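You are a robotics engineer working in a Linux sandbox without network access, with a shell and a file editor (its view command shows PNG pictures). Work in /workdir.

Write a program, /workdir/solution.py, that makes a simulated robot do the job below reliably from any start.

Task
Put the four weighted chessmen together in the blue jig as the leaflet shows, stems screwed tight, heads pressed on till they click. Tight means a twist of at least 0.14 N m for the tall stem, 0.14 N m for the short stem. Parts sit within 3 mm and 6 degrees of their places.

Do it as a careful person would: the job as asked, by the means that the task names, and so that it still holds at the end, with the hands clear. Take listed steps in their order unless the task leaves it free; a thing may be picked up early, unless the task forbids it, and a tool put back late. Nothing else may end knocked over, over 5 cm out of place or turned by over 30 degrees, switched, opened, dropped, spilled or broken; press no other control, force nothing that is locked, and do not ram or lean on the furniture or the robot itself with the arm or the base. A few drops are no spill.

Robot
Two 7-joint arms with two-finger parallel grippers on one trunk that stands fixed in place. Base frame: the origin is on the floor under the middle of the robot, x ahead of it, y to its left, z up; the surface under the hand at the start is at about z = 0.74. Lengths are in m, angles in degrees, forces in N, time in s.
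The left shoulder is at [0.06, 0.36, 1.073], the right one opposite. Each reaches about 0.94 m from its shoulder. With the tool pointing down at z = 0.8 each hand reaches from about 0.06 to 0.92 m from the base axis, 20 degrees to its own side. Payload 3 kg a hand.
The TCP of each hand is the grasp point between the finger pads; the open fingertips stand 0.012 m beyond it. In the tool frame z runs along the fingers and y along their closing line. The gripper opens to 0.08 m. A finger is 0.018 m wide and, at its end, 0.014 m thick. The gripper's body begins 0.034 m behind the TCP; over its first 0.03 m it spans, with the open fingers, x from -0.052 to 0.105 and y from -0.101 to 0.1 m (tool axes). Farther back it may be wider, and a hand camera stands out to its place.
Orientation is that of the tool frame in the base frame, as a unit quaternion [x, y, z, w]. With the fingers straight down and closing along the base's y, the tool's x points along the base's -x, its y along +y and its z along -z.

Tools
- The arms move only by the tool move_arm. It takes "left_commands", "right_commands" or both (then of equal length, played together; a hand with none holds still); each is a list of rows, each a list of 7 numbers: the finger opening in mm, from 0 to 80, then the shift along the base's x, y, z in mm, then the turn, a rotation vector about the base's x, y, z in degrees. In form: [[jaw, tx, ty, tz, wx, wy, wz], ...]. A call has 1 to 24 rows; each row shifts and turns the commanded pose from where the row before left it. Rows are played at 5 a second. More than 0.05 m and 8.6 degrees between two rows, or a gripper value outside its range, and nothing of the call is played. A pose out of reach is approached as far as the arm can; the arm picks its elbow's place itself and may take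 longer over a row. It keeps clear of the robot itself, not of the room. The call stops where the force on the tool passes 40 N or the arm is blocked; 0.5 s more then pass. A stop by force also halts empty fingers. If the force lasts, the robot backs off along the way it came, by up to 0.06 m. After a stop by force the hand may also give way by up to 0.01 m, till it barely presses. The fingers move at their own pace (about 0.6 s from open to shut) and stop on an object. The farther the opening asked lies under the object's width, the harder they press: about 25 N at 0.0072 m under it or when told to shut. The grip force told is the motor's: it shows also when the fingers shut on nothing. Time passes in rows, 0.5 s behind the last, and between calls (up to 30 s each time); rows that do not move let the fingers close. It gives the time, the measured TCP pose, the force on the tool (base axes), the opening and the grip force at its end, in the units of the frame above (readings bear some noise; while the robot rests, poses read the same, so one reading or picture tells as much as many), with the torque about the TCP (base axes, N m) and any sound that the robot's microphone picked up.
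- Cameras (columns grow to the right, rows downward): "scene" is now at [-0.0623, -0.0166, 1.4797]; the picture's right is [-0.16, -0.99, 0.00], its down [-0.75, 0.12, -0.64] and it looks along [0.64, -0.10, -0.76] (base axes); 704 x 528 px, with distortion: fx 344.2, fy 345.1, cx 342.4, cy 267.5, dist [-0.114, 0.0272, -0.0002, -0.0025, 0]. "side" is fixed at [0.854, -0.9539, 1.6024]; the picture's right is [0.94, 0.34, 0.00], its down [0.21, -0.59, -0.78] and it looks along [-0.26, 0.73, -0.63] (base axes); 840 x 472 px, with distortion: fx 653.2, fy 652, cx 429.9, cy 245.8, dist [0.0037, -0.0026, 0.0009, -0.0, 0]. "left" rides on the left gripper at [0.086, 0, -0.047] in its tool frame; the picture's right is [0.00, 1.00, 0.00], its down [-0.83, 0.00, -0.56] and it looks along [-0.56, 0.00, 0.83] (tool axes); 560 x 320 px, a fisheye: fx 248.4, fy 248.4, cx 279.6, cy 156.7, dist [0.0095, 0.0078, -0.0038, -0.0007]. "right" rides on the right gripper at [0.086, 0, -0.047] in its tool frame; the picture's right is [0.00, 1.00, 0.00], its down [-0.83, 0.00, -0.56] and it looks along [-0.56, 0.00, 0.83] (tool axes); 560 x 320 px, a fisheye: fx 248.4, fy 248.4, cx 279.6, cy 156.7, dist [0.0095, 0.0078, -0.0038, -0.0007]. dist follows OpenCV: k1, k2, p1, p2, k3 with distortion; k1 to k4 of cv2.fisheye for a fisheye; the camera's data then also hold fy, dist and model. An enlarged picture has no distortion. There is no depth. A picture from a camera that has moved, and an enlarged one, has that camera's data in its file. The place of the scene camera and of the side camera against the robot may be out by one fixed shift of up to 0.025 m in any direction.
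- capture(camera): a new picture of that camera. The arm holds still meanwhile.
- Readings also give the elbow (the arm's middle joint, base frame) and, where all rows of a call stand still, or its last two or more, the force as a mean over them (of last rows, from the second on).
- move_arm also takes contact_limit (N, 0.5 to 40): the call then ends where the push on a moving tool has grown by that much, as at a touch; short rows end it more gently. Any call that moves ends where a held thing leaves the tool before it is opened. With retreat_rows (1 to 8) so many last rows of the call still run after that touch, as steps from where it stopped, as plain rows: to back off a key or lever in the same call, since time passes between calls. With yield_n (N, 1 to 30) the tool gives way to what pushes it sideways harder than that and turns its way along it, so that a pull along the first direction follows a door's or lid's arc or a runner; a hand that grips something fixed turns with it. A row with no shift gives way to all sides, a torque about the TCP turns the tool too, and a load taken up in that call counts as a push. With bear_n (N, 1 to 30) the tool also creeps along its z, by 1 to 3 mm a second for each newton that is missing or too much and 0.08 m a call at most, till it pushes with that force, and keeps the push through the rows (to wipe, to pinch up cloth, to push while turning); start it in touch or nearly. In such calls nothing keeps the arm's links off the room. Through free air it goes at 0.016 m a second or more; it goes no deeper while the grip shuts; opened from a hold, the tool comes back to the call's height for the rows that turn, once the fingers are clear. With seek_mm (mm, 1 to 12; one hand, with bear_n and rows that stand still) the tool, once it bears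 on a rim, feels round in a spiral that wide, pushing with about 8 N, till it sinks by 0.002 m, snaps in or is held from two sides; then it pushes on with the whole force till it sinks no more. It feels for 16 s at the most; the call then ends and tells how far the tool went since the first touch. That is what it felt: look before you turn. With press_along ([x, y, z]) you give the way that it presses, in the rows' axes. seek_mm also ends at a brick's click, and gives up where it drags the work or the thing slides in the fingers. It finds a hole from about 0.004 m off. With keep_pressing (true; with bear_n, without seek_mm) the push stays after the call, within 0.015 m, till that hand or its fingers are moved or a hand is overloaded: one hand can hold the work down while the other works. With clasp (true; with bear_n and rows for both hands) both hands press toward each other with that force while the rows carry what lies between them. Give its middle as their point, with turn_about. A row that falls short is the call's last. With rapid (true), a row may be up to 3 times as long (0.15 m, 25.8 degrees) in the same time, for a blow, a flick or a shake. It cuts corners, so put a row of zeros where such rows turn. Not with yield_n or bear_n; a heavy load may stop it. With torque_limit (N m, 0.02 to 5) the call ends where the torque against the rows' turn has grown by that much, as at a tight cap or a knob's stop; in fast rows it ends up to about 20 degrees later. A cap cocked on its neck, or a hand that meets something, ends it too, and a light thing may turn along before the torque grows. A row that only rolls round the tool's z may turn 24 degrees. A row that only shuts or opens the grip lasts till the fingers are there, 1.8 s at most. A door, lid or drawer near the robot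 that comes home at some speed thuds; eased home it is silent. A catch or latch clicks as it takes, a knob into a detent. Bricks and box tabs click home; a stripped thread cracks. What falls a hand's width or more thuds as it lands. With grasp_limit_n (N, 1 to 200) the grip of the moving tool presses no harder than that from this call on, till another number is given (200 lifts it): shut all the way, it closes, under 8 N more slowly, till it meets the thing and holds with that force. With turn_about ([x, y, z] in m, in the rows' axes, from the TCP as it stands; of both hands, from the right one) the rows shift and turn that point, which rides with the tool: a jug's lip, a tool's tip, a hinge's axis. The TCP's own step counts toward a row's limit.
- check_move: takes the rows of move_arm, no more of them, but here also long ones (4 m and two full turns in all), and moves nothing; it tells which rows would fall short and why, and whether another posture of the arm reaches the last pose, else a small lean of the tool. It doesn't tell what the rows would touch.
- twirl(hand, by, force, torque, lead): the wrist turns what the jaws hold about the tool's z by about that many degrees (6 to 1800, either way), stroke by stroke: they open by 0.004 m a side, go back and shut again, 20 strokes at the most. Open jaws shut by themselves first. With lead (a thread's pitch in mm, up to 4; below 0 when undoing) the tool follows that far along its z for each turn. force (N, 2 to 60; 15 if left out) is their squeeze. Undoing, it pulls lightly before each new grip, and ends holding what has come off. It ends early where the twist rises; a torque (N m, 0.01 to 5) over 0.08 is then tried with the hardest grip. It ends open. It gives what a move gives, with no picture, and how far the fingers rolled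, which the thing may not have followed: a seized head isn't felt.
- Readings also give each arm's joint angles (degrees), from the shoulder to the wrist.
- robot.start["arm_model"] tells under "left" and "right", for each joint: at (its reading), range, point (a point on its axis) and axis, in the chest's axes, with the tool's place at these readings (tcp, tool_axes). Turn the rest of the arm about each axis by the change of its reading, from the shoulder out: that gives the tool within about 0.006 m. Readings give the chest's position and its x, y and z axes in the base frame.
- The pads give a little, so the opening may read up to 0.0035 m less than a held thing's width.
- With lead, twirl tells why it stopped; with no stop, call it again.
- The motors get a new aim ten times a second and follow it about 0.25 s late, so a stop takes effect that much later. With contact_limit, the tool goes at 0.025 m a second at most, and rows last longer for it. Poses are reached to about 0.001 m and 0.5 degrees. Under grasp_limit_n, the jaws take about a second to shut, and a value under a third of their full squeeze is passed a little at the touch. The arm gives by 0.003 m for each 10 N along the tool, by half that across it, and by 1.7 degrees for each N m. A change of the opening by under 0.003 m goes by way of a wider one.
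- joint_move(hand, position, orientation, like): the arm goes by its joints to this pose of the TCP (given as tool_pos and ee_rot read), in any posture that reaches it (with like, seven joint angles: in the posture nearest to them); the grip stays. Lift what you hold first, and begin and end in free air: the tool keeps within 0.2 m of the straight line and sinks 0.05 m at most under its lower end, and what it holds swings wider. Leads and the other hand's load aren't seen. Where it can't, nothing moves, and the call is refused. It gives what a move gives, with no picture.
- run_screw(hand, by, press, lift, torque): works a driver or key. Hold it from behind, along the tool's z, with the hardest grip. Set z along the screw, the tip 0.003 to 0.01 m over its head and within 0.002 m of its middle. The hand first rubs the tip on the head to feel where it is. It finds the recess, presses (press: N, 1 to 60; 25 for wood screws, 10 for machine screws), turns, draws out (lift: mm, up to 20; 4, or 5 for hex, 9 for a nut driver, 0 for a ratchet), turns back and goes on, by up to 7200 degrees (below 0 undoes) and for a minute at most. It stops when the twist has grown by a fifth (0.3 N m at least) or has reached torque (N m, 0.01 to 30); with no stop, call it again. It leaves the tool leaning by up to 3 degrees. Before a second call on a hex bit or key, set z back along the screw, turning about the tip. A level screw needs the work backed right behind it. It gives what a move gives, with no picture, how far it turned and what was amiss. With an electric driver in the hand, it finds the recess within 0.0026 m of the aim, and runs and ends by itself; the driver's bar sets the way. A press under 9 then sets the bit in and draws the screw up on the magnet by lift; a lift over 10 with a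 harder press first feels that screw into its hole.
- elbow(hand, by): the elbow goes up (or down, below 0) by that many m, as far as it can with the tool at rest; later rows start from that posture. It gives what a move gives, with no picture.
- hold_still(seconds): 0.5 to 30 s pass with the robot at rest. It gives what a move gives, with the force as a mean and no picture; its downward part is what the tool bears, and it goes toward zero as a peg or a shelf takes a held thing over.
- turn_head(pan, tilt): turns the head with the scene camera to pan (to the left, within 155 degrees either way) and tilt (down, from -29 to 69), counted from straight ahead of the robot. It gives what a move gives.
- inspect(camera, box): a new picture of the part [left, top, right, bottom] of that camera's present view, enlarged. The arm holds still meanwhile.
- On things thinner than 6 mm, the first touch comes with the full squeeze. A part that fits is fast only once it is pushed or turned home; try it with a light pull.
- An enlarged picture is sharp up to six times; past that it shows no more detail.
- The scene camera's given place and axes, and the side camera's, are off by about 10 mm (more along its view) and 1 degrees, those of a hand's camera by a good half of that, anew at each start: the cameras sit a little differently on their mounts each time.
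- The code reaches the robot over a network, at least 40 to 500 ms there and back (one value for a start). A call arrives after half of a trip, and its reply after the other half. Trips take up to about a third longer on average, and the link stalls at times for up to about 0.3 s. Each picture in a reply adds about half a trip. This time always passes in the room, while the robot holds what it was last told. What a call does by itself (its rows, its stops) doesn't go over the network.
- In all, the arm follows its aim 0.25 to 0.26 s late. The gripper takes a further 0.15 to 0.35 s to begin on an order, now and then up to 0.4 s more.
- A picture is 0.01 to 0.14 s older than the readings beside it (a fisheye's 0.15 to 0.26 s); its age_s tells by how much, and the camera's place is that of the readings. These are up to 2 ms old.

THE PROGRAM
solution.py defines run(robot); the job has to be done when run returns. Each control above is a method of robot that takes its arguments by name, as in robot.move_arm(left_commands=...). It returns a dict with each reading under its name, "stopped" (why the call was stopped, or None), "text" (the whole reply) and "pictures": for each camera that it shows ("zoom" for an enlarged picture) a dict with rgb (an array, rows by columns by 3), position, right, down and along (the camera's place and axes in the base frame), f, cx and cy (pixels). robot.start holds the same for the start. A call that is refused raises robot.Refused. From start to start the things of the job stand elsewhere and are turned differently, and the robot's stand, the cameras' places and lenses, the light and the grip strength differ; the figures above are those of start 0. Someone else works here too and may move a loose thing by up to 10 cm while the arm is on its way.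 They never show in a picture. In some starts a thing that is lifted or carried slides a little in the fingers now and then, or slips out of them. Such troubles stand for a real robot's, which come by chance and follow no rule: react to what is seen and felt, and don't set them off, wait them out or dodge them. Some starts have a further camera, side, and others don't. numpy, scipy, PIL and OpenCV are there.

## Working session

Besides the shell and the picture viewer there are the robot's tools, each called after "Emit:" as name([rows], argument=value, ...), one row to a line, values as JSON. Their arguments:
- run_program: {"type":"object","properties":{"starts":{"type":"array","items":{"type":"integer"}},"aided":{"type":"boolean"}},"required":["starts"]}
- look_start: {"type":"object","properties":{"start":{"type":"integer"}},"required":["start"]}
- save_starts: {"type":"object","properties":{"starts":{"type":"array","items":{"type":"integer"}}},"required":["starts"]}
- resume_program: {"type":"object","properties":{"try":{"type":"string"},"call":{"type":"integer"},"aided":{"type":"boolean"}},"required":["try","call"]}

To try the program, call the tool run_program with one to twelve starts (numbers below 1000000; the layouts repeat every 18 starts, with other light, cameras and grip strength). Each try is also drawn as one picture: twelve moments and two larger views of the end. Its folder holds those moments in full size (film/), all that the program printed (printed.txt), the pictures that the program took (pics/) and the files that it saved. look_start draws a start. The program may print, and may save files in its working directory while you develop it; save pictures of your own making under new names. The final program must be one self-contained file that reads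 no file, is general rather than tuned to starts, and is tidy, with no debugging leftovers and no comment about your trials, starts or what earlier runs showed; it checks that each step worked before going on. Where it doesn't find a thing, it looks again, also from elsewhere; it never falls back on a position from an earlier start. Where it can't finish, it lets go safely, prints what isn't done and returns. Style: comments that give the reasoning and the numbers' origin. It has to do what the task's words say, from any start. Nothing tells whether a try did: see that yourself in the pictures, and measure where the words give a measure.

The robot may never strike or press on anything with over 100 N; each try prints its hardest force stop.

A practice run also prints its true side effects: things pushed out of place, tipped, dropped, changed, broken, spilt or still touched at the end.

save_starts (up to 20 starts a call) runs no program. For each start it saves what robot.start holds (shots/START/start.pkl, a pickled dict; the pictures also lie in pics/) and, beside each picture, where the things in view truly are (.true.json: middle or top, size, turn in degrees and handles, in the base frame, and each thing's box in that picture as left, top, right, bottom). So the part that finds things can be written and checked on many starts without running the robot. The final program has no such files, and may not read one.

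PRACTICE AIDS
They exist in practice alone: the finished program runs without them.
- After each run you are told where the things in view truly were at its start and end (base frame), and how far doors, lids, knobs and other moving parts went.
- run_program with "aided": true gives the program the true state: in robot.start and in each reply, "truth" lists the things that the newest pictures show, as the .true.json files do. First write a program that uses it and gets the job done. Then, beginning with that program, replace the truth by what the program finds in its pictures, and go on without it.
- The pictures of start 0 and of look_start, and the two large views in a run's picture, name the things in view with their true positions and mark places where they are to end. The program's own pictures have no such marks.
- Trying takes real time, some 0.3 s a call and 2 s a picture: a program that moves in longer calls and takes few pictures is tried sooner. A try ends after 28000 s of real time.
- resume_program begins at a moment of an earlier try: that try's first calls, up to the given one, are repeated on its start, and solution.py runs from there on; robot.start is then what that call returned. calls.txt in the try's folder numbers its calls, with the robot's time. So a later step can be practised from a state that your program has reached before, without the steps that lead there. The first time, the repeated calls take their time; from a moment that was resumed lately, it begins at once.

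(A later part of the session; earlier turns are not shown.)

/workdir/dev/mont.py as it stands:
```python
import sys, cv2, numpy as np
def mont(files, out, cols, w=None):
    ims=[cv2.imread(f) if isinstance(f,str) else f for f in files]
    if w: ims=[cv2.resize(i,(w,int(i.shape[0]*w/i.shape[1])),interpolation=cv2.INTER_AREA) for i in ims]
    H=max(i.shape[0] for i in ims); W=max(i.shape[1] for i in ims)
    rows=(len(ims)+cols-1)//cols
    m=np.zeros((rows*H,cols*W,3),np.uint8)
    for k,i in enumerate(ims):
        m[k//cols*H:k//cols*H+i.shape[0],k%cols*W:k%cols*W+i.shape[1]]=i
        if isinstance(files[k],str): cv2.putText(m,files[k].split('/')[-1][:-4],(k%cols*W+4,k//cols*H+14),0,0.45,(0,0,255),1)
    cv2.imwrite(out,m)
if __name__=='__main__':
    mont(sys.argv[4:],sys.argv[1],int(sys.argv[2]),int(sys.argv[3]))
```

Emit:
run_program(starts=[0,1,8,10,12,15,16,17,2,3,6,11], aided=true)

```text
start 0: the program ran to its end; ended at 87 s after 91 calls; force stops 0; side effects: none; picture: runs/012_start0/film.png
truly, at the start (base frame, m): large foot middle [0.477, 0.1, 0.757], turned 38.0 degrees; large steel weight middle [0.625, 0.199, 0.745], turned -172.0 degrees; large foot middle [0.692, 0.275, 0.757], turned 27.0 degrees; large steel weight middle [0.697, 0.173, 0.745], turned 80.0 degrees; small foot middle [0.784, 0.235, 0.757], turned -167.0 degrees; small steel weight middle [0.595, 0.141, 0.745], turned -55.0 degrees; small foot middle [0.466, 0.226, 0.757], turned -72.0 degrees; small steel weight middle [0.765, -0.211, 0.745], turned 21.0 degrees; tall stem middle [0.554, -0.399, 0.78], turned -5.0 degrees; king head middle [0.647, 0.096, 0.763], turned 158.0 degrees; tall stem middle [0.511, -0.102, 0.78], turned -32.0 degrees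; queen head middle [0.774, -0.087, 0.756], turned 155.0 degrees; short stem middle [0.501, -0.233, 0.77], turned -164.0 degrees; bishop head middle [0.509, -0.02, 0.756], turned -118.0 degrees; short stem middle [0.736, -0.322, 0.77], turned 158.0 degrees; rook head middle [0.666, -0.201, 0.754], turned -84.0 degrees
truly, at the end (base frame, m): large foot middle [0.477, 0.1, 0.757], turned 38.0 degrees; large steel weight middle [0.625, 0.199, 0.745], turned -172.0 degrees; large foot middle [0.692, 0.275, 0.757], turned 27.0 degrees; large steel weight middle [0.697, 0.173, 0.745], turned 80.0 degrees; small foot middle [0.784, 0.235, 0.757], turned -167.0 degrees; small steel weight middle [0.595, 0.141, 0.745], turned -55.0 degrees; small foot middle [0.466, 0.226, 0.757], turned -72.0 degrees; small steel weight middle [0.765, -0.211, 0.745], turned 21.0 degrees; tall stem middle [0.554, -0.399, 0.78], turned -5.0 degrees; king head middle [0.647, 0.096, 0.763], turned 158.0 degrees; tall stem middle [0.511, -0.102, 0.78], turned -32.0 degrees; queen head middle [0.774, -0.087, 0.756], turned 155.0 degrees; short stem middle [0.501, -0.233, 0.77], turned -164.0 degrees; bishop head middle [0.509, -0.02, 0.756], turned -118.0 degrees; short stem middle [0.736, -0.322, 0.77], turned 158.0 degrees; rook head middle [0.666, -0.201, 0.754], turned -84.0 degrees

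start 1: the program ran to its end; ended at 105 s after 91 calls; force stops 0; side effects: none; picture: runs/012_start1/film.png
truly, at the start (base frame, m): large foot middle [0.613, 0.376, 0.757], turned -120.0 degrees; large steel weight middle [0.701, 0.252, 0.745], turned 19.0 degrees; large foot middle [0.868, 0.257, 0.757], turned 5.0 degrees; large steel weight middle [0.595, -0.159, 0.745], turned -94.0 degrees; small foot middle [0.633, 0.15, 0.757], turned -43.0 degrees; small steel weight middle [0.797, 0.175, 0.745], turned -173.0 degrees; small foot middle [0.604, 0.281, 0.757], turned -120.0 degrees; small steel weight middle [0.838, 0.097, 0.745], turned -132.0 degrees; tall stem middle [0.58, -0.409, 0.78], turned 116.0 degrees; king head middle [0.75, 0.097, 0.763], turned 32.0 degrees; tall stem middle [0.75, -0.448, 0.78], turned -113.0 degrees; queen head middle [0.577, 0.046, 0.756], turned -176.0 degrees; short stem middle [0.578, -0.01, 0.77], turned -1.0 degrees; bishop head middle [0.853, -0.25, 0.756], turned 169.0 degrees; short stem middle [0.577, -0.219, 0.77], turned 99.0 degrees; rook head middle [0.769, -0.298, 0.754], turned -60.0 degrees
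truly, at the end (base frame, m): large foot middle [0.613, 0.376, 0.757], turned -120.0 degrees; large steel weight middle [0.701, 0.252, 0.745], turned 19.0 degrees; large foot middle [0.868, 0.257, 0.757], turned 5.0 degrees; large steel weight middle [0.595, -0.159, 0.745], turned -94.0 degrees; small foot middle [0.633, 0.15, 0.757], turned -43.0 degrees; small steel weight middle [0.797, 0.175, 0.745], turned -173.0 degrees; small foot middle [0.604, 0.281, 0.757], turned -120.0 degrees; small steel weight middle [0.838, 0.097, 0.745], turned -132.0 degrees; tall stem middle [0.58, -0.409, 0.78], turned 116.0 degrees; king head middle [0.75, 0.097, 0.763], turned 32.0 degrees; tall stem middle [0.75, -0.448, 0.78], turned -113.0 degrees; queen head middle [0.577, 0.046, 0.756], turned -176.0 degrees; short stem middle [0.578, -0.01, 0.77], turned -1.0 degrees; bishop head middle [0.853, -0.25, 0.756], turned 169.0 degrees; short stem middle [0.577, -0.219, 0.77], turned 99.0 degrees; rook head middle [0.769, -0.298, 0.754], turned -60.0 degrees

start 8: the program ran to its end; ended at 115 s after 94 calls; force stops 0; side effects: none; picture: runs/012_start8/film.png
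truly, at the start (base frame, m): large foot middle [0.692, 0.09, 0.757], turned -35.0 degrees; large steel weight middle [0.614, 0.209, 0.745], turned 172.0 degrees; large foot middle [0.473, -0.092, 0.757], turned -157.0 degrees; large steel weight middle [0.603, -0.338, 0.745], turned -160.0 degrees; small foot middle [0.775, 0.127, 0.757], turned 128.0 degrees; small steel weight middle [0.435, 0.116, 0.745], turned -156.0 degrees; small foot middle [0.484, -0.013, 0.757], turned -91.0 degrees; small steel weight middle [0.495, 0.243, 0.745], turned -153.0 degrees; tall stem middle [0.721, -0.395, 0.78], turned -22.0 degrees; king head middle [0.749, -0.221, 0.763], turned -5.0 degrees; tall stem middle [0.414, -0.386, 0.78], turned 100.0 degrees; queen head middle [0.814, -0.077, 0.756], turned -44.0 degrees; short stem middle [0.533, -0.519, 0.77], turned 180.0 degrees; bishop head middle [0.725, -0.111, 0.764], turned -75.0 degrees; short stem middle [0.789, -0.277, 0.77], turned -158.0 degrees; rook head middle [0.509, -0.157, 0.754], turned -107.0 degrees
truly, at the end (base frame, m): large foot middle [0.692, 0.09, 0.757], turned -35.0 degrees; large steel weight middle [0.614, 0.209, 0.745], turned 172.0 degrees; large foot middle [0.473, -0.092, 0.757], turned -157.0 degrees; large steel weight middle [0.603, -0.338, 0.745], turned -160.0 degrees; small foot middle [0.775, 0.127, 0.757], turned 128.0 degrees; small steel weight middle [0.435, 0.116, 0.745], turned -156.0 degrees; small foot middle [0.484, -0.013, 0.757], turned -91.0 degrees; small steel weight middle [0.495, 0.243, 0.745], turned -153.0 degrees; tall stem middle [0.721, -0.395, 0.78], turned -22.0 degrees; king head middle [0.749, -0.221, 0.763], turned -5.0 degrees; tall stem middle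 [0.414, -0.386, 0.78], turned 100.0 degrees; queen head middle [0.814, -0.077, 0.756], turned -44.0 degrees; short stem middle [0.533, -0.519, 0.77], turned 180.0 degrees; bishop head middle [0.725, -0.111, 0.764], turned -75.0 degrees; short stem middle [0.789, -0.277, 0.77], turned -158.0 degrees; rook head middle [0.509, -0.157, 0.754], turned -107.0 degrees

start 10: the program ran to its end; ended at 80 s after 91 calls; force stops 0; side effects: none; picture: runs/012_start10/film.png
truly, at the start (base frame, m): large foot middle [0.674, 0.4, 0.757], turned -173.0 degrees; large steel weight middle [0.345, 0.344, 0.745], turned 153.0 degrees; large foot middle [0.76, 0.524, 0.757], turned -153.0 degrees; large steel weight middle [0.786, 0.066, 0.745], turned 16.0 degrees; small foot middle [0.464, 0.156, 0.757], turned -41.0 degrees; small steel weight middle [0.561, 0.372, 0.745], turned -124.0 degrees; small foot middle [0.803, 0.339, 0.757], turned 110.0 degrees; small steel weight middle [0.672, 0.203, 0.745], turned -22.0 degrees; tall stem middle [0.686, -0.168, 0.78], turned 121.0 degrees; king head middle [0.601, -0.056, 0.771], turned 8.0 degrees; tall stem middle [0.454, -0.243, 0.78], turned 55.0 degrees; queen head middle [0.691, 0.258, 0.756], turned -92.0 degrees; short stem middle [0.757, -0.264, 0.77], turned 164.0 degrees; bishop head middle [0.736, 0.304, 0.756], turned -109.0 degrees; short stem middle [0.522, -0.144, 0.77], turned -110.0 degrees; rook head middle [0.706, 0.216, 0.754], turned -69.0 degrees
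truly, at the end (base frame, m): large foot middle [0.674, 0.4, 0.757], turned -173.0 degrees; large steel weight middle [0.345, 0.344, 0.745], turned 153.0 degrees; large foot middle [0.76, 0.524, 0.757], turned -153.0 degrees; large steel weight middle [0.786, 0.066, 0.745], turned 16.0 degrees; small foot middle [0.464, 0.156, 0.757], turned -41.0 degrees; small steel weight middle [0.561, 0.372, 0.745], turned -124.0 degrees; small foot middle [0.803, 0.339, 0.757], turned 110.0 degrees; small steel weight middle [0.672, 0.203, 0.745], turned -22.0 degrees; tall stem middle [0.686, -0.168, 0.78], turned 121.0 degrees; king head middle [0.601, -0.056, 0.771], turned 8.0 degrees; tall stem middle [0.454, -0.243, 0.78], turned 55.0 degrees; queen head middle [0.691, 0.258, 0.756], turned -92.0 degrees; short stem middle [0.757, -0.264, 0.77], turned 164.0 degrees; bishop head middle [0.736, 0.304, 0.756], turned -109.0 degrees; short stem middle [0.522, -0.144, 0.77], turned -110.0 degrees; rook head middle [0.706, 0.216, 0.754], turned -69.0 degrees

start 12: the program ran to its end; ended at 99 s after 91 calls; force stops 0; side effects: none; picture: runs/012_start12/film.png
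truly, at the start (base frame, m): large foot middle [0.758, 0.441, 0.757], turned -47.0 degrees; large steel weight middle [0.674, 0.415, 0.745], turned 63.0 degrees; large foot middle [0.671, 0.289, 0.757], turned 87.0 degrees; large steel weight middle [0.58, 0.15, 0.745], turned 72.0 degrees; small foot middle [0.557, 0.284, 0.757], turned 119.0 degrees; small steel weight middle [0.735, 0.351, 0.745], turned -98.0 degrees; small foot middle [0.792, 0.289, 0.757], turned 110.0 degrees; small steel weight middle [0.868, 0.289, 0.745], turned -79.0 degrees; tall stem middle [0.586, -0.185, 0.78], turned -55.0 degrees; king head middle [0.767, -0.041, 0.763], turned -31.0 degrees; tall stem middle [0.928, -0.229, 0.78], turned 94.0 degrees; queen head middle [0.766, -0.207, 0.756], turned -139.0 degrees; short stem middle [0.782, -0.126, 0.77], turned -129.0 degrees; bishop head middle [0.531, 0.204, 0.756], turned 14.0 degrees; short stem middle [0.798, -0.423, 0.77], turned 89.0 degrees; rook head middle [0.859, 0.107, 0.762], turned 126.0 degrees
truly, at the end (base frame, m): large foot middle [0.758, 0.441, 0.757], turned -47.0 degrees; large steel weight middle [0.674, 0.415, 0.745], turned 63.0 degrees; large foot middle [0.671, 0.289, 0.757], turned 87.0 degrees; large steel weight middle [0.58, 0.15, 0.745], turned 72.0 degrees; small foot middle [0.557, 0.284, 0.757], turned 119.0 degrees; small steel weight middle [0.735, 0.351, 0.745], turned -98.0 degrees; small foot middle [0.792, 0.289, 0.757], turned 110.0 degrees; small steel weight middle [0.868, 0.289, 0.745], turned -79.0 degrees; tall stem middle [0.586, -0.185, 0.78], turned -55.0 degrees; king head middle [0.767, -0.041, 0.763], turned -31.0 degrees; tall stem middle [0.928, -0.229, 0.78], turned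 94.0 degrees; queen head middle [0.766, -0.207, 0.756], turned -139.0 degrees; short stem middle [0.782, -0.126, 0.77], turned -129.0 degrees; bishop head middle [0.531, 0.204, 0.756], turned 14.0 degrees; short stem middle [0.798, -0.423, 0.77], turned 89.0 degrees; rook head middle [0.859, 0.107, 0.762], turned 126.0 degrees

start 15: the program ran to its end; ended at 79 s after 91 calls; force stops 0; side effects: none; picture: runs/012_start15/film.png
truly, at the start (base frame, m): large foot middle [0.39, 0.0, 0.757], turned 162.0 degrees; large steel weight middle [0.463, -0.089, 0.745], turned 89.0 degrees; large foot middle [0.708, 0.342, 0.757], turned -71.0 degrees; large steel weight middle [0.61, 0.199, 0.745], turned 101.0 degrees; small foot middle [0.609, 0.104, 0.757], turned 163.0 degrees; small steel weight middle [0.746, 0.214, 0.745], turned -140.0 degrees; small foot middle [0.66, 0.264, 0.757], turned -142.0 degrees; small steel weight middle [0.474, -0.141, 0.745], turned -179.0 degrees; tall stem middle [0.719, -0.458, 0.78], turned -179.0 degrees; king head middle [0.397, -0.152, 0.763], turned -16.0 degrees; tall stem middle [0.609, -0.403, 0.78], turned 29.0 degrees; queen head middle [0.785, -0.005, 0.752], turned -64.0 degrees; short stem middle [0.669, -0.169, 0.77], turned 144.0 degrees; bishop head middle [0.671, -0.373, 0.756], turned 35.0 degrees; short stem middle [0.522, -0.348, 0.77], turned -147.0 degrees; rook head middle [0.749, 0.112, 0.754], turned -56.0 degrees
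truly, at the end (base frame, m): large foot middle [0.39, 0.0, 0.757], turned 162.0 degrees; large steel weight middle [0.463, -0.089, 0.745], turned 89.0 degrees; large foot middle [0.708, 0.342, 0.757], turned -71.0 degrees; large steel weight middle [0.61, 0.199, 0.745], turned 101.0 degrees; small foot middle [0.609, 0.104, 0.757], turned 163.0 degrees; small steel weight middle [0.746, 0.214, 0.745], turned -140.0 degrees; small foot middle [0.66, 0.264, 0.757], turned -142.0 degrees; small steel weight middle [0.474, -0.141, 0.745], turned -179.0 degrees; tall stem middle [0.719, -0.458, 0.78], turned -179.0 degrees; king head middle [0.397, -0.152, 0.763], turned -16.0 degrees; tall stem middle [0.609, -0.403, 0.78], turned 29.0 degrees; queen head middle [0.785, -0.005, 0.752], turned -64.0 degrees; short stem middle [0.669, -0.169, 0.77], turned 144.0 degrees; bishop head middle [0.671, -0.373, 0.756], turned 35.0 degrees; short stem middle [0.522, -0.348, 0.77], turned -147.0 degrees; rook head middle [0.749, 0.112, 0.754], turned -56.0 degrees

start 16: the program ran to its end; ended at 98 s after 91 calls; force stops 0; side effects: none; picture: runs/012_start16/film.png
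truly, at the start (base frame, m): large foot middle [0.519, 0.301, 0.757], turned 49.0 degrees; large steel weight middle [0.456, 0.208, 0.745], turned 155.0 degrees; large foot middle [0.706, 0.129, 0.757], turned -171.0 degrees; large steel weight middle [0.553, 0.098, 0.745], turned -36.0 degrees; small foot middle [0.406, -0.077, 0.757], turned 42.0 degrees; small steel weight middle [0.718, 0.074, 0.745], turned 171.0 degrees; small foot middle [0.465, 0.092, 0.757], turned -90.0 degrees; small steel weight middle [0.485, -0.164, 0.745], turned -165.0 degrees; tall stem middle [0.677, -0.362, 0.78], turned 137.0 degrees; king head middle [0.662, 0.046, 0.763], turned -11.0 degrees; tall stem middle [0.46, -0.325, 0.78], turned 22.0 degrees; queen head middle [0.675, -0.216, 0.752], turned 80.0 degrees; short stem middle [0.501, -0.239, 0.77], turned -31.0 degrees; bishop head middle [0.633, 0.113, 0.756], turned 146.0 degrees; short stem middle [0.404, -0.442, 0.77], turned -29.0 degrees; rook head middle [0.78, -0.129, 0.754], turned 165.0 degrees
truly, at the end (base frame, m): large foot middle [0.519, 0.301, 0.757], turned 49.0 degrees; large steel weight middle [0.456, 0.208, 0.745], turned 155.0 degrees; large foot middle [0.706, 0.129, 0.757], turned -171.0 degrees; large steel weight middle [0.553, 0.098, 0.745], turned -36.0 degrees; small foot middle [0.406, -0.077, 0.757], turned 42.0 degrees; small steel weight middle [0.718, 0.074, 0.745], turned 171.0 degrees; small foot middle [0.465, 0.092, 0.757], turned -90.0 degrees; small steel weight middle [0.485, -0.164, 0.745], turned -165.0 degrees; tall stem middle [0.677, -0.362, 0.78], turned 137.0 degrees; king head middle [0.662, 0.046, 0.763], turned -11.0 degrees; tall stem middle [0.46, -0.325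, 0.78], turned 22.0 degrees; queen head middle [0.675, -0.216, 0.752], turned 80.0 degrees; short stem middle [0.501, -0.239, 0.77], turned -31.0 degrees; bishop head middle [0.633, 0.113, 0.756], turned 146.0 degrees; short stem middle [0.404, -0.442, 0.77], turned -29.0 degrees; rook head middle [0.78, -0.129, 0.754], turned 165.0 degrees

start 17: the program ran to its end; ended at 87 s after 91 calls; force stops 0; side effects: none; picture: runs/012_start17/film.png
truly, at the start (base frame, m): large foot middle [0.447, 0.169, 0.757], turned 65.0 degrees; large steel weight middle [0.723, 0.388, 0.745], turned 119.0 degrees; large foot middle [0.735, 0.175, 0.757], turned 55.0 degrees; large steel weight middle [0.846, 0.353, 0.745], turned -15.0 degrees; small foot middle [0.39, 0.257, 0.757], turned -25.0 degrees; small steel weight middle [0.65, 0.38, 0.745], turned -54.0 degrees; small foot middle [0.45, 0.001, 0.757], turned -174.0 degrees; small steel weight middle [0.802, 0.145, 0.745], turned -148.0 degrees; tall stem middle [0.641, -0.36, 0.78], turned -50.0 degrees; king head middle [0.669, 0.259, 0.763], turned -26.0 degrees; tall stem middle [0.414, -0.058, 0.78], turned -88.0 degrees; queen head middle [0.721, 0.066, 0.764], turned 58.0 degrees; short stem middle [0.517, -0.157, 0.77], turned -4.0 degrees; bishop head middle [0.795, -0.028, 0.756], turned -3.0 degrees; short stem middle [0.556, -0.293, 0.77], turned 180.0 degrees; rook head middle [0.513, 0.035, 0.754], turned 141.0 degrees
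truly, at the end (base frame, m): large foot middle [0.447, 0.169, 0.757], turned 65.0 degrees; large steel weight middle [0.723, 0.388, 0.745], turned 119.0 degrees; large foot middle [0.735, 0.175, 0.757], turned 55.0 degrees; large steel weight middle [0.846, 0.353, 0.745], turned -15.0 degrees; small foot middle [0.39, 0.257, 0.757], turned -25.0 degrees; small steel weight middle [0.65, 0.38, 0.745], turned -54.0 degrees; small foot middle [0.45, 0.001, 0.757], turned -174.0 degrees; small steel weight middle [0.802, 0.145, 0.745], turned -148.0 degrees; tall stem middle [0.641, -0.36, 0.78], turned -50.0 degrees; king head middle [0.669, 0.259, 0.763], turned -26.0 degrees; tall stem middle [0.414, -0.058, 0.78], turned -88.0 degrees; queen head middle [0.721, 0.066, 0.764], turned 58.0 degrees; short stem middle [0.517, -0.157, 0.77], turned -4.0 degrees; bishop head middle [0.795, -0.028, 0.756], turned -3.0 degrees; short stem middle [0.556, -0.293, 0.77], turned 180.0 degrees; rook head middle [0.513, 0.035, 0.754], turned 141.0 degrees

start 2: the program ran to its end; ended at 115 s after 91 calls; force stops 0; side effects: none; picture: runs/012_start2/film.png
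truly, at the start (base frame, m): large foot middle [0.577, 0.146, 0.757], turned -83.0 degrees; large steel weight middle [0.723, 0.243, 0.745], turned 125.0 degrees; large foot middle [0.517, -0.017, 0.757], turned 131.0 degrees; large steel weight middle [0.835, 0.044, 0.745], turned -73.0 degrees; small foot middle [0.581, 0.247, 0.757], turned -32.0 degrees; small steel weight middle [0.649, 0.162, 0.745], turned 143.0 degrees; small foot middle [0.796, 0.142, 0.757], turned 169.0 degrees; small steel weight middle [0.83, -0.254, 0.745], turned -72.0 degrees; tall stem middle [0.63, -0.38, 0.78], turned 35.0 degrees; king head middle [0.812, -0.048, 0.763], turned 179.0 degrees; tall stem middle [0.793, -0.385, 0.78], turned 68.0 degrees; queen head middle [0.718, -0.246, 0.756], turned -69.0 degrees; short stem middle [0.507, -0.122, 0.77], turned 12.0 degrees; bishop head middle [0.522, -0.179, 0.756], turned -65.0 degrees; short stem middle [0.494, -0.234, 0.77], turned 175.0 degrees; rook head middle [0.661, 0.114, 0.754], turned 113.0 degrees
truly, at the end (base frame, m): large foot middle [0.577, 0.146, 0.757], turned -83.0 degrees; large steel weight middle [0.723, 0.243, 0.745], turned 125.0 degrees; large foot middle [0.517, -0.017, 0.757], turned 131.0 degrees; large steel weight middle [0.835, 0.044, 0.745], turned -73.0 degrees; small foot middle [0.581, 0.247, 0.757], turned -32.0 degrees; small steel weight middle [0.649, 0.162, 0.745], turned 143.0 degrees; small foot middle [0.796, 0.142, 0.757], turned 169.0 degrees; small steel weight middle [0.83, -0.254, 0.745], turned -72.0 degrees; tall stem middle [0.63, -0.38, 0.78], turned 35.0 degrees; king head middle [0.812, -0.048, 0.763], turned 179.0 degrees; tall stem middle [0.793, -0.385, 0.78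], turned 68.0 degrees; queen head middle [0.718, -0.246, 0.756], turned -69.0 degrees; short stem middle [0.507, -0.122, 0.77], turned 12.0 degrees; bishop head middle [0.522, -0.179, 0.756], turned -65.0 degrees; short stem middle [0.494, -0.234, 0.77], turned 175.0 degrees; rook head middle [0.661, 0.114, 0.754], turned 113.0 degrees

start 3: the program ran to its end; ended at 89 s after 91 calls; force stops 0; side effects: none; picture: runs/012_start3/film.png
truly, at the start (base frame, m): large foot middle [0.695, 0.301, 0.757], turned 48.0 degrees; large steel weight middle [0.388, 0.085, 0.745], turned -126.0 degrees; large foot middle [0.531, 0.269, 0.757], turned 22.0 degrees; large steel weight middle [0.843, 0.156, 0.745], turned 127.0 degrees; small foot middle [0.731, 0.209, 0.757], turned -56.0 degrees; small steel weight middle [0.847, 0.36, 0.745], turned 10.0 degrees; small foot middle [0.452, 0.074, 0.757], turned 74.0 degrees; small steel weight middle [0.509, 0.18, 0.745], turned -83.0 degrees; tall stem middle [0.424, -0.392, 0.78], turned -146.0 degrees; king head middle [0.611, -0.262, 0.763], turned -85.0 degrees; tall stem middle [0.455, -0.027, 0.78], turned 92.0 degrees; queen head middle [0.625, 0.147, 0.756], turned -61.0 degrees; short stem middle [0.443, -0.107, 0.77], turned -44.0 degrees; bishop head middle [0.513, 0.064, 0.756], turned -32.0 degrees; short stem middle [0.601, -0.321, 0.77], turned -77.0 degrees; rook head middle [0.649, -0.085, 0.754], turned -16.0 degrees
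truly, at the end (base frame, m): large foot middle [0.695, 0.301, 0.757], turned 48.0 degrees; large steel weight middle [0.388, 0.085, 0.745], turned -126.0 degrees; large foot middle [0.531, 0.269, 0.757], turned 22.0 degrees; large steel weight middle [0.843, 0.156, 0.745], turned 127.0 degrees; small foot middle [0.731, 0.209, 0.757], turned -56.0 degrees; small steel weight middle [0.847, 0.36, 0.745], turned 10.0 degrees; small foot middle [0.452, 0.074, 0.757], turned 74.0 degrees; small steel weight middle [0.509, 0.18, 0.745], turned -83.0 degrees; tall stem middle [0.424, -0.392, 0.78], turned -146.0 degrees; king head middle [0.611, -0.262, 0.763], turned -85.0 degrees; tall stem middle [0.455, -0.027, 0.78], turned 92.0 degrees; queen head middle [0.625, 0.147, 0.756], turned -61.0 degrees; short stem middle [0.443, -0.107, 0.77], turned -44.0 degrees; bishop head middle [0.513, 0.064, 0.756], turned -32.0 degrees; short stem middle [0.601, -0.321, 0.77], turned -77.0 degrees; rook head middle [0.649, -0.085, 0.754], turned -16.0 degrees

start 6: the program ran to its end; ended at 95 s after 91 calls; force stops 0; side effects: none; picture: runs/012_start6/film.png
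truly, at the start (base frame, m): large foot middle [0.481, 0.405, 0.757], turned 141.0 degrees; large steel weight middle [0.738, 0.201, 0.745], turned -113.0 degrees; large foot middle [0.598, 0.323, 0.757], turned -133.0 degrees; large steel weight middle [0.468, 0.203, 0.745], turned 154.0 degrees; small foot middle [0.692, 0.379, 0.757], turned -111.0 degrees; small steel weight middle [0.765, 0.456, 0.745], turned -51.0 degrees; small foot middle [0.832, 0.456, 0.757], turned 10.0 degrees; small steel weight middle [0.521, 0.154, 0.745], turned -57.0 degrees; tall stem middle [0.496, 0.007, 0.78], turned -2.0 degrees; king head middle [0.5, -0.227, 0.763], turned -138.0 degrees; tall stem middle [0.712, -0.204, 0.78], turned 177.0 degrees; queen head middle [0.581, 0.172, 0.756], turned 162.0 degrees; short stem middle [0.507, -0.283, 0.77], turned -87.0 degrees; bishop head middle [0.707, 0.103, 0.756], turned -89.0 degrees; short stem middle [0.709, -0.103, 0.77], turned 167.0 degrees; rook head middle [0.56, -0.148, 0.754], turned 82.0 degrees
truly, at the end (base frame, m): large foot middle [0.481, 0.405, 0.757], turned 141.0 degrees; large steel weight middle [0.738, 0.201, 0.745], turned -113.0 degrees; large foot middle [0.598, 0.323, 0.757], turned -133.0 degrees; large steel weight middle [0.468, 0.203, 0.745], turned 154.0 degrees; small foot middle [0.692, 0.379, 0.757], turned -111.0 degrees; small steel weight middle [0.765, 0.456, 0.745], turned -51.0 degrees; small foot middle [0.832, 0.456, 0.757], turned 10.0 degrees; small steel weight middle [0.521, 0.154, 0.745], turned -57.0 degrees; tall stem middle [0.496, 0.007, 0.78], turned -2.0 degrees; king head middle [0.5, -0.227, 0.763], turned -138.0 degrees; tall stem middle [0.712, -0.204, 0.78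], turned 177.0 degrees; queen head middle [0.581, 0.172, 0.756], turned 162.0 degrees; short stem middle [0.507, -0.283, 0.77], turned -87.0 degrees; bishop head middle [0.707, 0.103, 0.756], turned -89.0 degrees; short stem middle [0.709, -0.103, 0.77], turned 167.0 degrees; rook head middle [0.56, -0.148, 0.754], turned 82.0 degrees

start 11: the program ran to its end; ended at 90 s after 91 calls; force stops 0; side effects: none; picture: runs/012_start11/film.png
truly, at the start (base frame, m): large foot middle [0.8, 0.486, 0.757], turned 5.0 degrees; large steel weight middle [0.698, 0.267, 0.745], turned -180.0 degrees; large foot middle [0.682, 0.395, 0.757], turned -82.0 degrees; large steel weight middle [0.571, 0.342, 0.745], turned 149.0 degrees; small foot middle [0.5, 0.368, 0.757], turned 41.0 degrees; small steel weight middle [0.743, 0.333, 0.745], turned -136.0 degrees; small foot middle [0.495, 0.081, 0.757], turned -77.0 degrees; small steel weight middle [0.682, 0.206, 0.745], turned 160.0 degrees; tall stem middle [0.783, -0.286, 0.78], turned -68.0 degrees; king head middle [0.762, 0.148, 0.763], turned -75.0 degrees; tall stem middle [0.64, -0.376, 0.78], turned 114.0 degrees; queen head middle [0.489, -0.256, 0.756], turned -167.0 degrees; short stem middle [0.5, 0.013, 0.77], turned 15.0 degrees; bishop head middle [0.494, -0.157, 0.756], turned 104.0 degrees; short stem middle [0.636, -0.163, 0.77], turned -169.0 degrees; rook head middle [0.472, 0.169, 0.754], turned 97.0 degrees
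truly, at the end (base frame, m): large foot middle [0.8, 0.486, 0.757], turned 5.0 degrees; large steel weight middle [0.698, 0.267, 0.745], turned -180.0 degrees; large foot middle [0.682, 0.395, 0.757], turned -82.0 degrees; large steel weight middle [0.571, 0.342, 0.745], turned 149.0 degrees; small foot middle [0.5, 0.368, 0.757], turned 41.0 degrees; small steel weight middle [0.743, 0.333, 0.745], turned -136.0 degrees; small foot middle [0.495, 0.081, 0.757], turned -77.0 degrees; small steel weight middle [0.682, 0.206, 0.745], turned 160.0 degrees; tall stem middle [0.783, -0.286, 0.78], turned -68.0 degrees; king head middle [0.762, 0.148, 0.763], turned -75.0 degrees; tall stem middle [0.64, -0.376, 0.78], turned 114.0 degrees; queen head middle [0.489, -0.256, 0.756], turned -167.0 degrees; short stem middle [0.5, 0.013, 0.77], turned 15.0 degrees; bishop head middle [0.494, -0.157, 0.756], turned 104.0 degrees; short stem middle [0.636, -0.163, 0.77], turned -169.0 degrees; rook head middle [0.472, 0.169, 0.754], turned 97.0 degrees
```

```bash
cd /workdir && cat runs/012_start12/log.txt && ls runs/012_start12/pics | head -8 && ls runs/012_start12/pics | wc -l
cat > dev/data.py <<'E'
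import pickle,glob,cv2,os,numpy as np
def load(s,run='012'):
    c=f'/workdir/data/{run}_{s}'
    if not os.path.exists(c):
        os.system(f'mkdir -p {c}; cp /workdir/runs/{run}_start{s}/data.pkl /workdir/runs/{run}_start{s}/pics/*.png {c}/; rm -f {c}/000_*')
    D=pickle.load(open(c+'/data.pkl','rb')); files=sorted(glob.glob(c+'/*.png'))
    assert len(files)==len(D['views']),(len(files),len(D['views']))
    for v in D['views'].values(): v['rgb']=cv2.imread(files[v['n']])[:,:,::-1].copy(); v['file']=files[v['n']]
    return D
STARTS=[0,1,2,3,6,8,10,11,12,15,16,17]
E
python3 - <<'E'
import sys; sys.path.insert(0,'/workdir/dev')
from data import *
from mont import mont
for s in STARTS: D=load(s)
D=load(12)
for k,v in D['views'].items(): print(k,v['rgb'].shape,round(v['f']),round(v['cx']),round(v['cy']),v.get('model'),end=' | ')
mont([D['views'][k]['file'] for k in D['views'] if k.startswith('tile')][::-1],'pics/a.png',4,480)
E
```

```text
3.0 park [-20.  -39.6  -0.5 146.4  -0.2  73.1 -20.3] [ 379.9  480.3 1130. ] None
5.6 park [-2.030e+01 -3.970e+01 -1.000e-01  1.465e+02 -2.000e-01  7.300e+01
 -2.030e+01] [ 380.  -479.7 1130. ] None
jig [663.64939295  55.77583654 753.        ] [ 191  159  174   45 6754]
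left cal 0 [564.  56. 978.] [ 31.  13.   0. 116.   0.  51.  31.]
16.9 [  0.8  15.   32.  116.3 -10.1  51.4  38.2] [-1.3 -1.3 -1.2]
left cal 1 [628.  -6. 937.] [33. 30.  0. 96. -0. 54. 93.]
21.2 [ 15.1  31.7  20.9  96.3 -13.5  54.5 100.9] [-0.8  0.1  0.3]
left cal 2 [628. 118. 937.] [ 23.  21.   0. 111.   0.  48. -37.]
26.6 [-14.7  26.7  41.  110.7 -22.5  50.6 -22.1] [-0.4 -0.7 -0.2]
left cal 3 [668.  54. 940.] [26. 47.  0. 64.  2. 91.  6.]
30.3 [  8.5  50.6  28.9  64.  -17.3  91.9  15. ] [-0.2 -0.  -1. ]
left cal 4 [540. 101. 925.] [ 28.   8.   0. 138.  -6.  19.  14.]
34.0 [ -8.2  10.1  35.1 137.4 -21.4  20.7  25. ] [ 0.3 -1.  -1.2]
left cal 5 [633. 149. 883.] [ 20.  25.   0. 114.   0.  41. -10.]
37.4 [-10.5  28.8  31.9 113.9 -21.7  43.2   4.2] [-2.6  1.9 -1.4]
left sur 0 [ 420.  130. 1040.] [ 31. -14.   0. 137.   6.  65.  28.]
41.6 [-12.2 -17.7  41.1 136.8  17.3  66.8  18.3] [ 0.3 -2.4 -4.5]
left sur 1 [ 640.  130. 1060.] [19. 27.  0. 80.  7. 92. 19.]
46.2 [-7.9 30.9 36.4 81.  -8.9 91.6 28.3] [-1.5 -0.7 -1.3]
left sur 2 [ 660.  380. 1060.] [-2. 23.  0. 86. -1. 91. -2.]
51.1 [-25.9  25.4  30.3  86.3 -11.2  91.7   5.6] [-0.6 -1.5 -0.1]
left sur 3 [ 420.  400. 1040.] [ -6. -25.   0. 147.  -1.  68.  -5.]
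55.8 [-33.2 -27.3  26.  146.9  10.5  68.3 -15.7] [ 0.3 -0.5 -1.9]
59.7 park [-2.020e+01 -3.970e+01 -4.000e-01  1.465e+02 -1.000e-01  7.300e+01
 -2.030e+01] [ 379.8  480.4 1130.3] None
right cal 0 [564.  56. 978.] [ 40.  23.   0. 101.   0.  56.  40.]
65.1 [  8.1  27.4  35.9 100.8 -18.6  57.8  51. ] [-1.5 -2.1 -0.5]
right cal 1 [628.  -6. 937.] [ 32.  29.   0.  98.   0.  53. -28.]
69.7 [ -3.8  37.   42.6  96.9 -28.7  57.7 -11.3] [ 0.2 -0.1  0.5]
right cal 2 [628. 118. 937.] None
right cal 3 [668.  57. 940.] None
right cal 4 [540.  11. 925.] [ 38.  16.   0. 125. -11.  25.  27.]
73.3 [  2.7  19.3  34.6 124.4 -31.2  28.2  40.4] [ 0.2 -3.4  1.8]
right cal 5 [633. -38. 883.] [ 29.  32.   0. 102.   0.  46.  -1.]
76.5 [ -1.   37.   34.1 101.6 -26.1  49.5  15.2] [-0.1 -1.8  0.8]
right sur 0 [ 420. -130. 1040.] [ 31. -14.   0. 137.   6.  65.  28.]
80.8 [-12.5 -18.1  41.  136.4  17.6  67.7  17.9] [0.1 1.2 0. ]
right sur 1 [ 640. -130. 1060.] [19. 27.  0. 81.  7. 92. 19.]
85.7 [ -9.4  31.7  38.5  80.1 -10.   92.5  28.8] [ 0.5 -1.1  2.9]
right sur 2 [ 660. -380. 1060.] [-2. 23.  0. 86. -1. 91. -2.]
90.5 [-27.5  26.2  32.4  85.6 -12.2  92.3   6.1] [ 0.9 -0.2  1.5]
right sur 3 [ 420. -400. 1040.] [ -6. -25.   0. 147.  -1.  68.  -5.]
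95.1 [-34.6 -27.4  26.9 146.6  10.9  68.6 -16.5] [ 1.5 -1.7 -0.2]
98.9 park [-20.1 -39.4  -0.3 146.3  -0.3  73.2 -20.3] [ 380.2 -480.2 1129.9] None
000_left.json
000_left.png
000_right.json
000_right.png
000_scene.json
000_scene.png
000_side.json
000_side.png
98
scene (528, 704, 3) 425 342 268 radial | tile00 (525, 704, 3) 1336 -395 -83 None | tile01 (525, 704, 3) 1438 57 -100 None | tile02 (525, 704, 3) 1444 644 -100 None | tile03 (525, 704, 3) 1369 1105 -87 None | tile10 (525, 704, 3) 1855 -445 267 None | tile11 (525, 704, 3) 2262 2 268 None | tile12 (525, 704, 3) 2268 698 268 None | tile13 (525, 704, 3) 1885 1152 268 None | left_native (320, 560, 3) 248 280 157 fisheye | left_cal0 (560, 560, 3) 480 278 286 None | left_cal1 (560, 560, 3) 441 339 366 None | left_cal2 (560, 560, 3) 440 221 366 None | left_cal3 (560, 560, 3) 383 281 296 None | left_cal4 (560, 560, 3) 428 278 315 None | left_cal5 (560, 560, 3) 491 291 333 None | left_sur0 (320, 560, 3) 248 280 157 fisheye | left_sur0_0 (560, 560, 3) 336 512 174 None | left_sur0_1 (560, 560, 3) 334 46 174 None | left_sur1 (320, 560, 3) 248 280 157 fisheye | left_sur1_0 (560, 560, 3) 336 512 174 None | left_sur1_1 (560, 560, 3) 334 46 174 None | left_sur2 (320, 560, 3) 248 280 157 fisheye | left_sur2_0 (560, 560, 3) 336 512 174 None | left_sur2_1 (560, 560, 3) 334 46 174 None | left_sur3 (320, 560, 3) 248 280 157 fisheye | left_sur3_0 (560, 560, 3) 336 512 174 None | left_sur3_1 (560, 560, 3) 334 46 174 None | right_native (320, 560, 3) 248 280 157 fisheye | right_cal0 (560, 560, 3) 482 276 287 None | right_cal1 (560, 560, 3) 440 339 366 None | right_cal4 (560, 560, 3) 435 278 317 None | right_cal5 (560, 560, 3) 490 265 340 None | right_sur0 (320, 560, 3) 248 280 157 fisheye | right_sur0_0 (560, 560, 3) 336 512 174 None | right_sur0_1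 (560, 560, 3) 334 46 174 None | right_sur1 (320, 560, 3) 248 280 157 fisheye | right_sur1_0 (560, 560, 3) 336 512 174 None | right_sur1_1 (560, 560, 3) 334 46 174 None | right_sur2 (320, 560, 3) 248 280 157 fisheye | right_sur2_0 (560, 560, 3) 336 512 174 None | right_sur2_1 (560, 560, 3) 334 46 174 None | right_sur3 (320, 560, 3) 248 280 157 fisheye | right_sur3_0 (560, 560, 3) 336 512 174 None | right_sur3_1 (560, 560, 3) 334 46 174 None | 
```

View /workdir/pics/a.png

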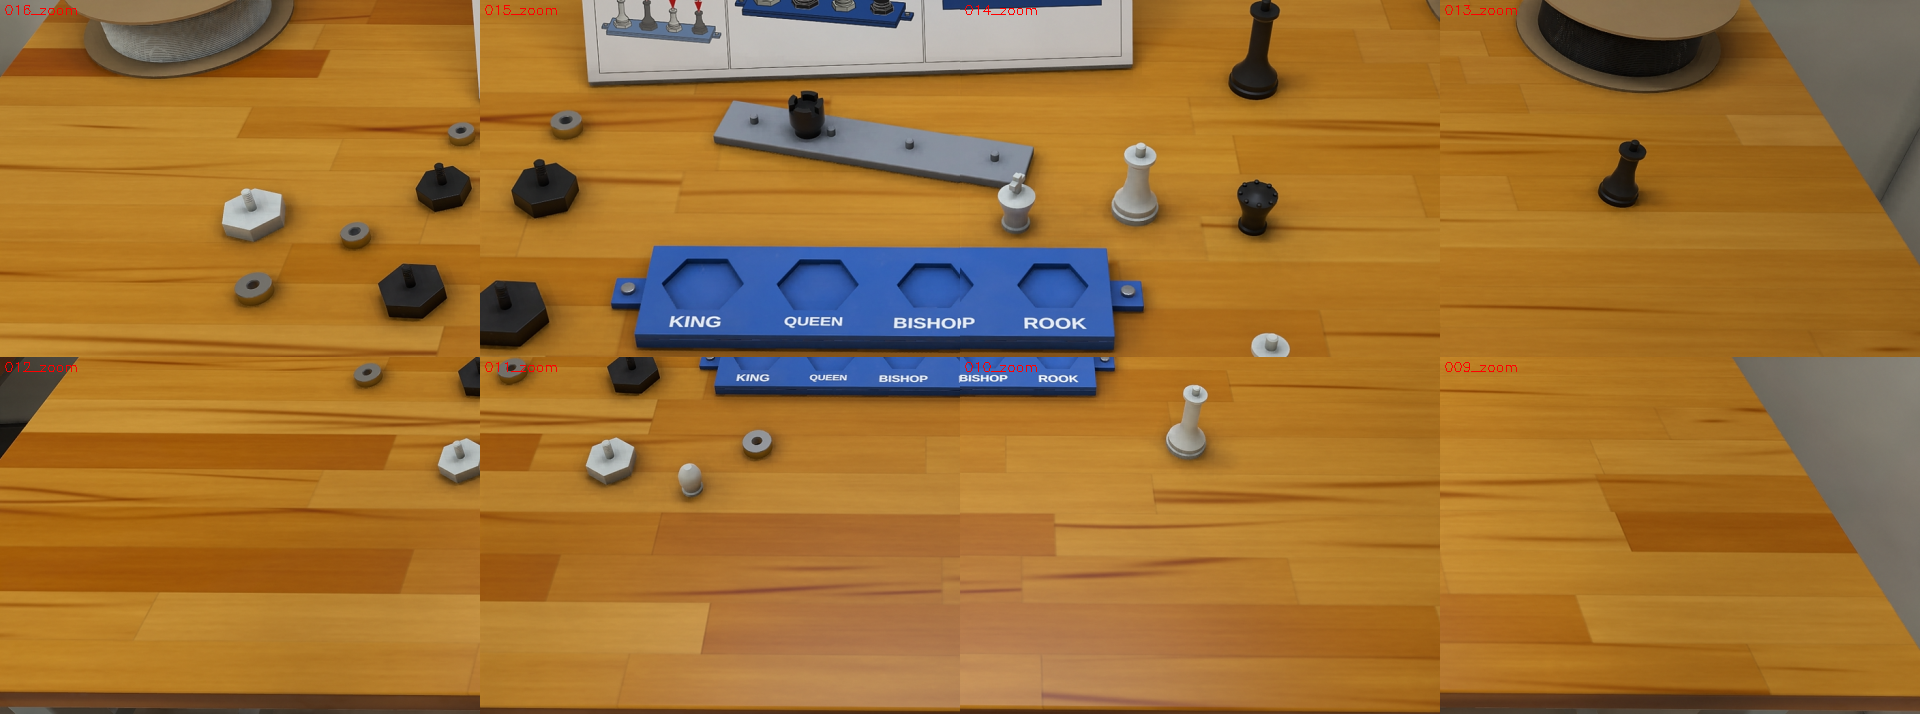

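```bash
cd /workdir && python3 - <<'E'
import sys; sys.path.insert(0,'/workdir/dev')
from data import *
from mont import mont
D=load(8)
mont([D['views'][k]['file'] for k in ['right_cal0','right_cal1','right_cal3','right_cal5','right_sur0_0','right_sur0_1','right_sur1_0','right_sur1_1','left_sur0','left_sur1','left_sur2','left_sur3']],'pics/a.png',4,480)
mont([load(s)['views']['scene']['file'] for s in STARTS],'pics/b.png',4,480)
print([round(load(s)['views']['scene']['f']) for s in STARTS])
E
```

```text
[344, 419, 420, 408, 319, 416, 345, 413, 425, 361, 334, 318]
```

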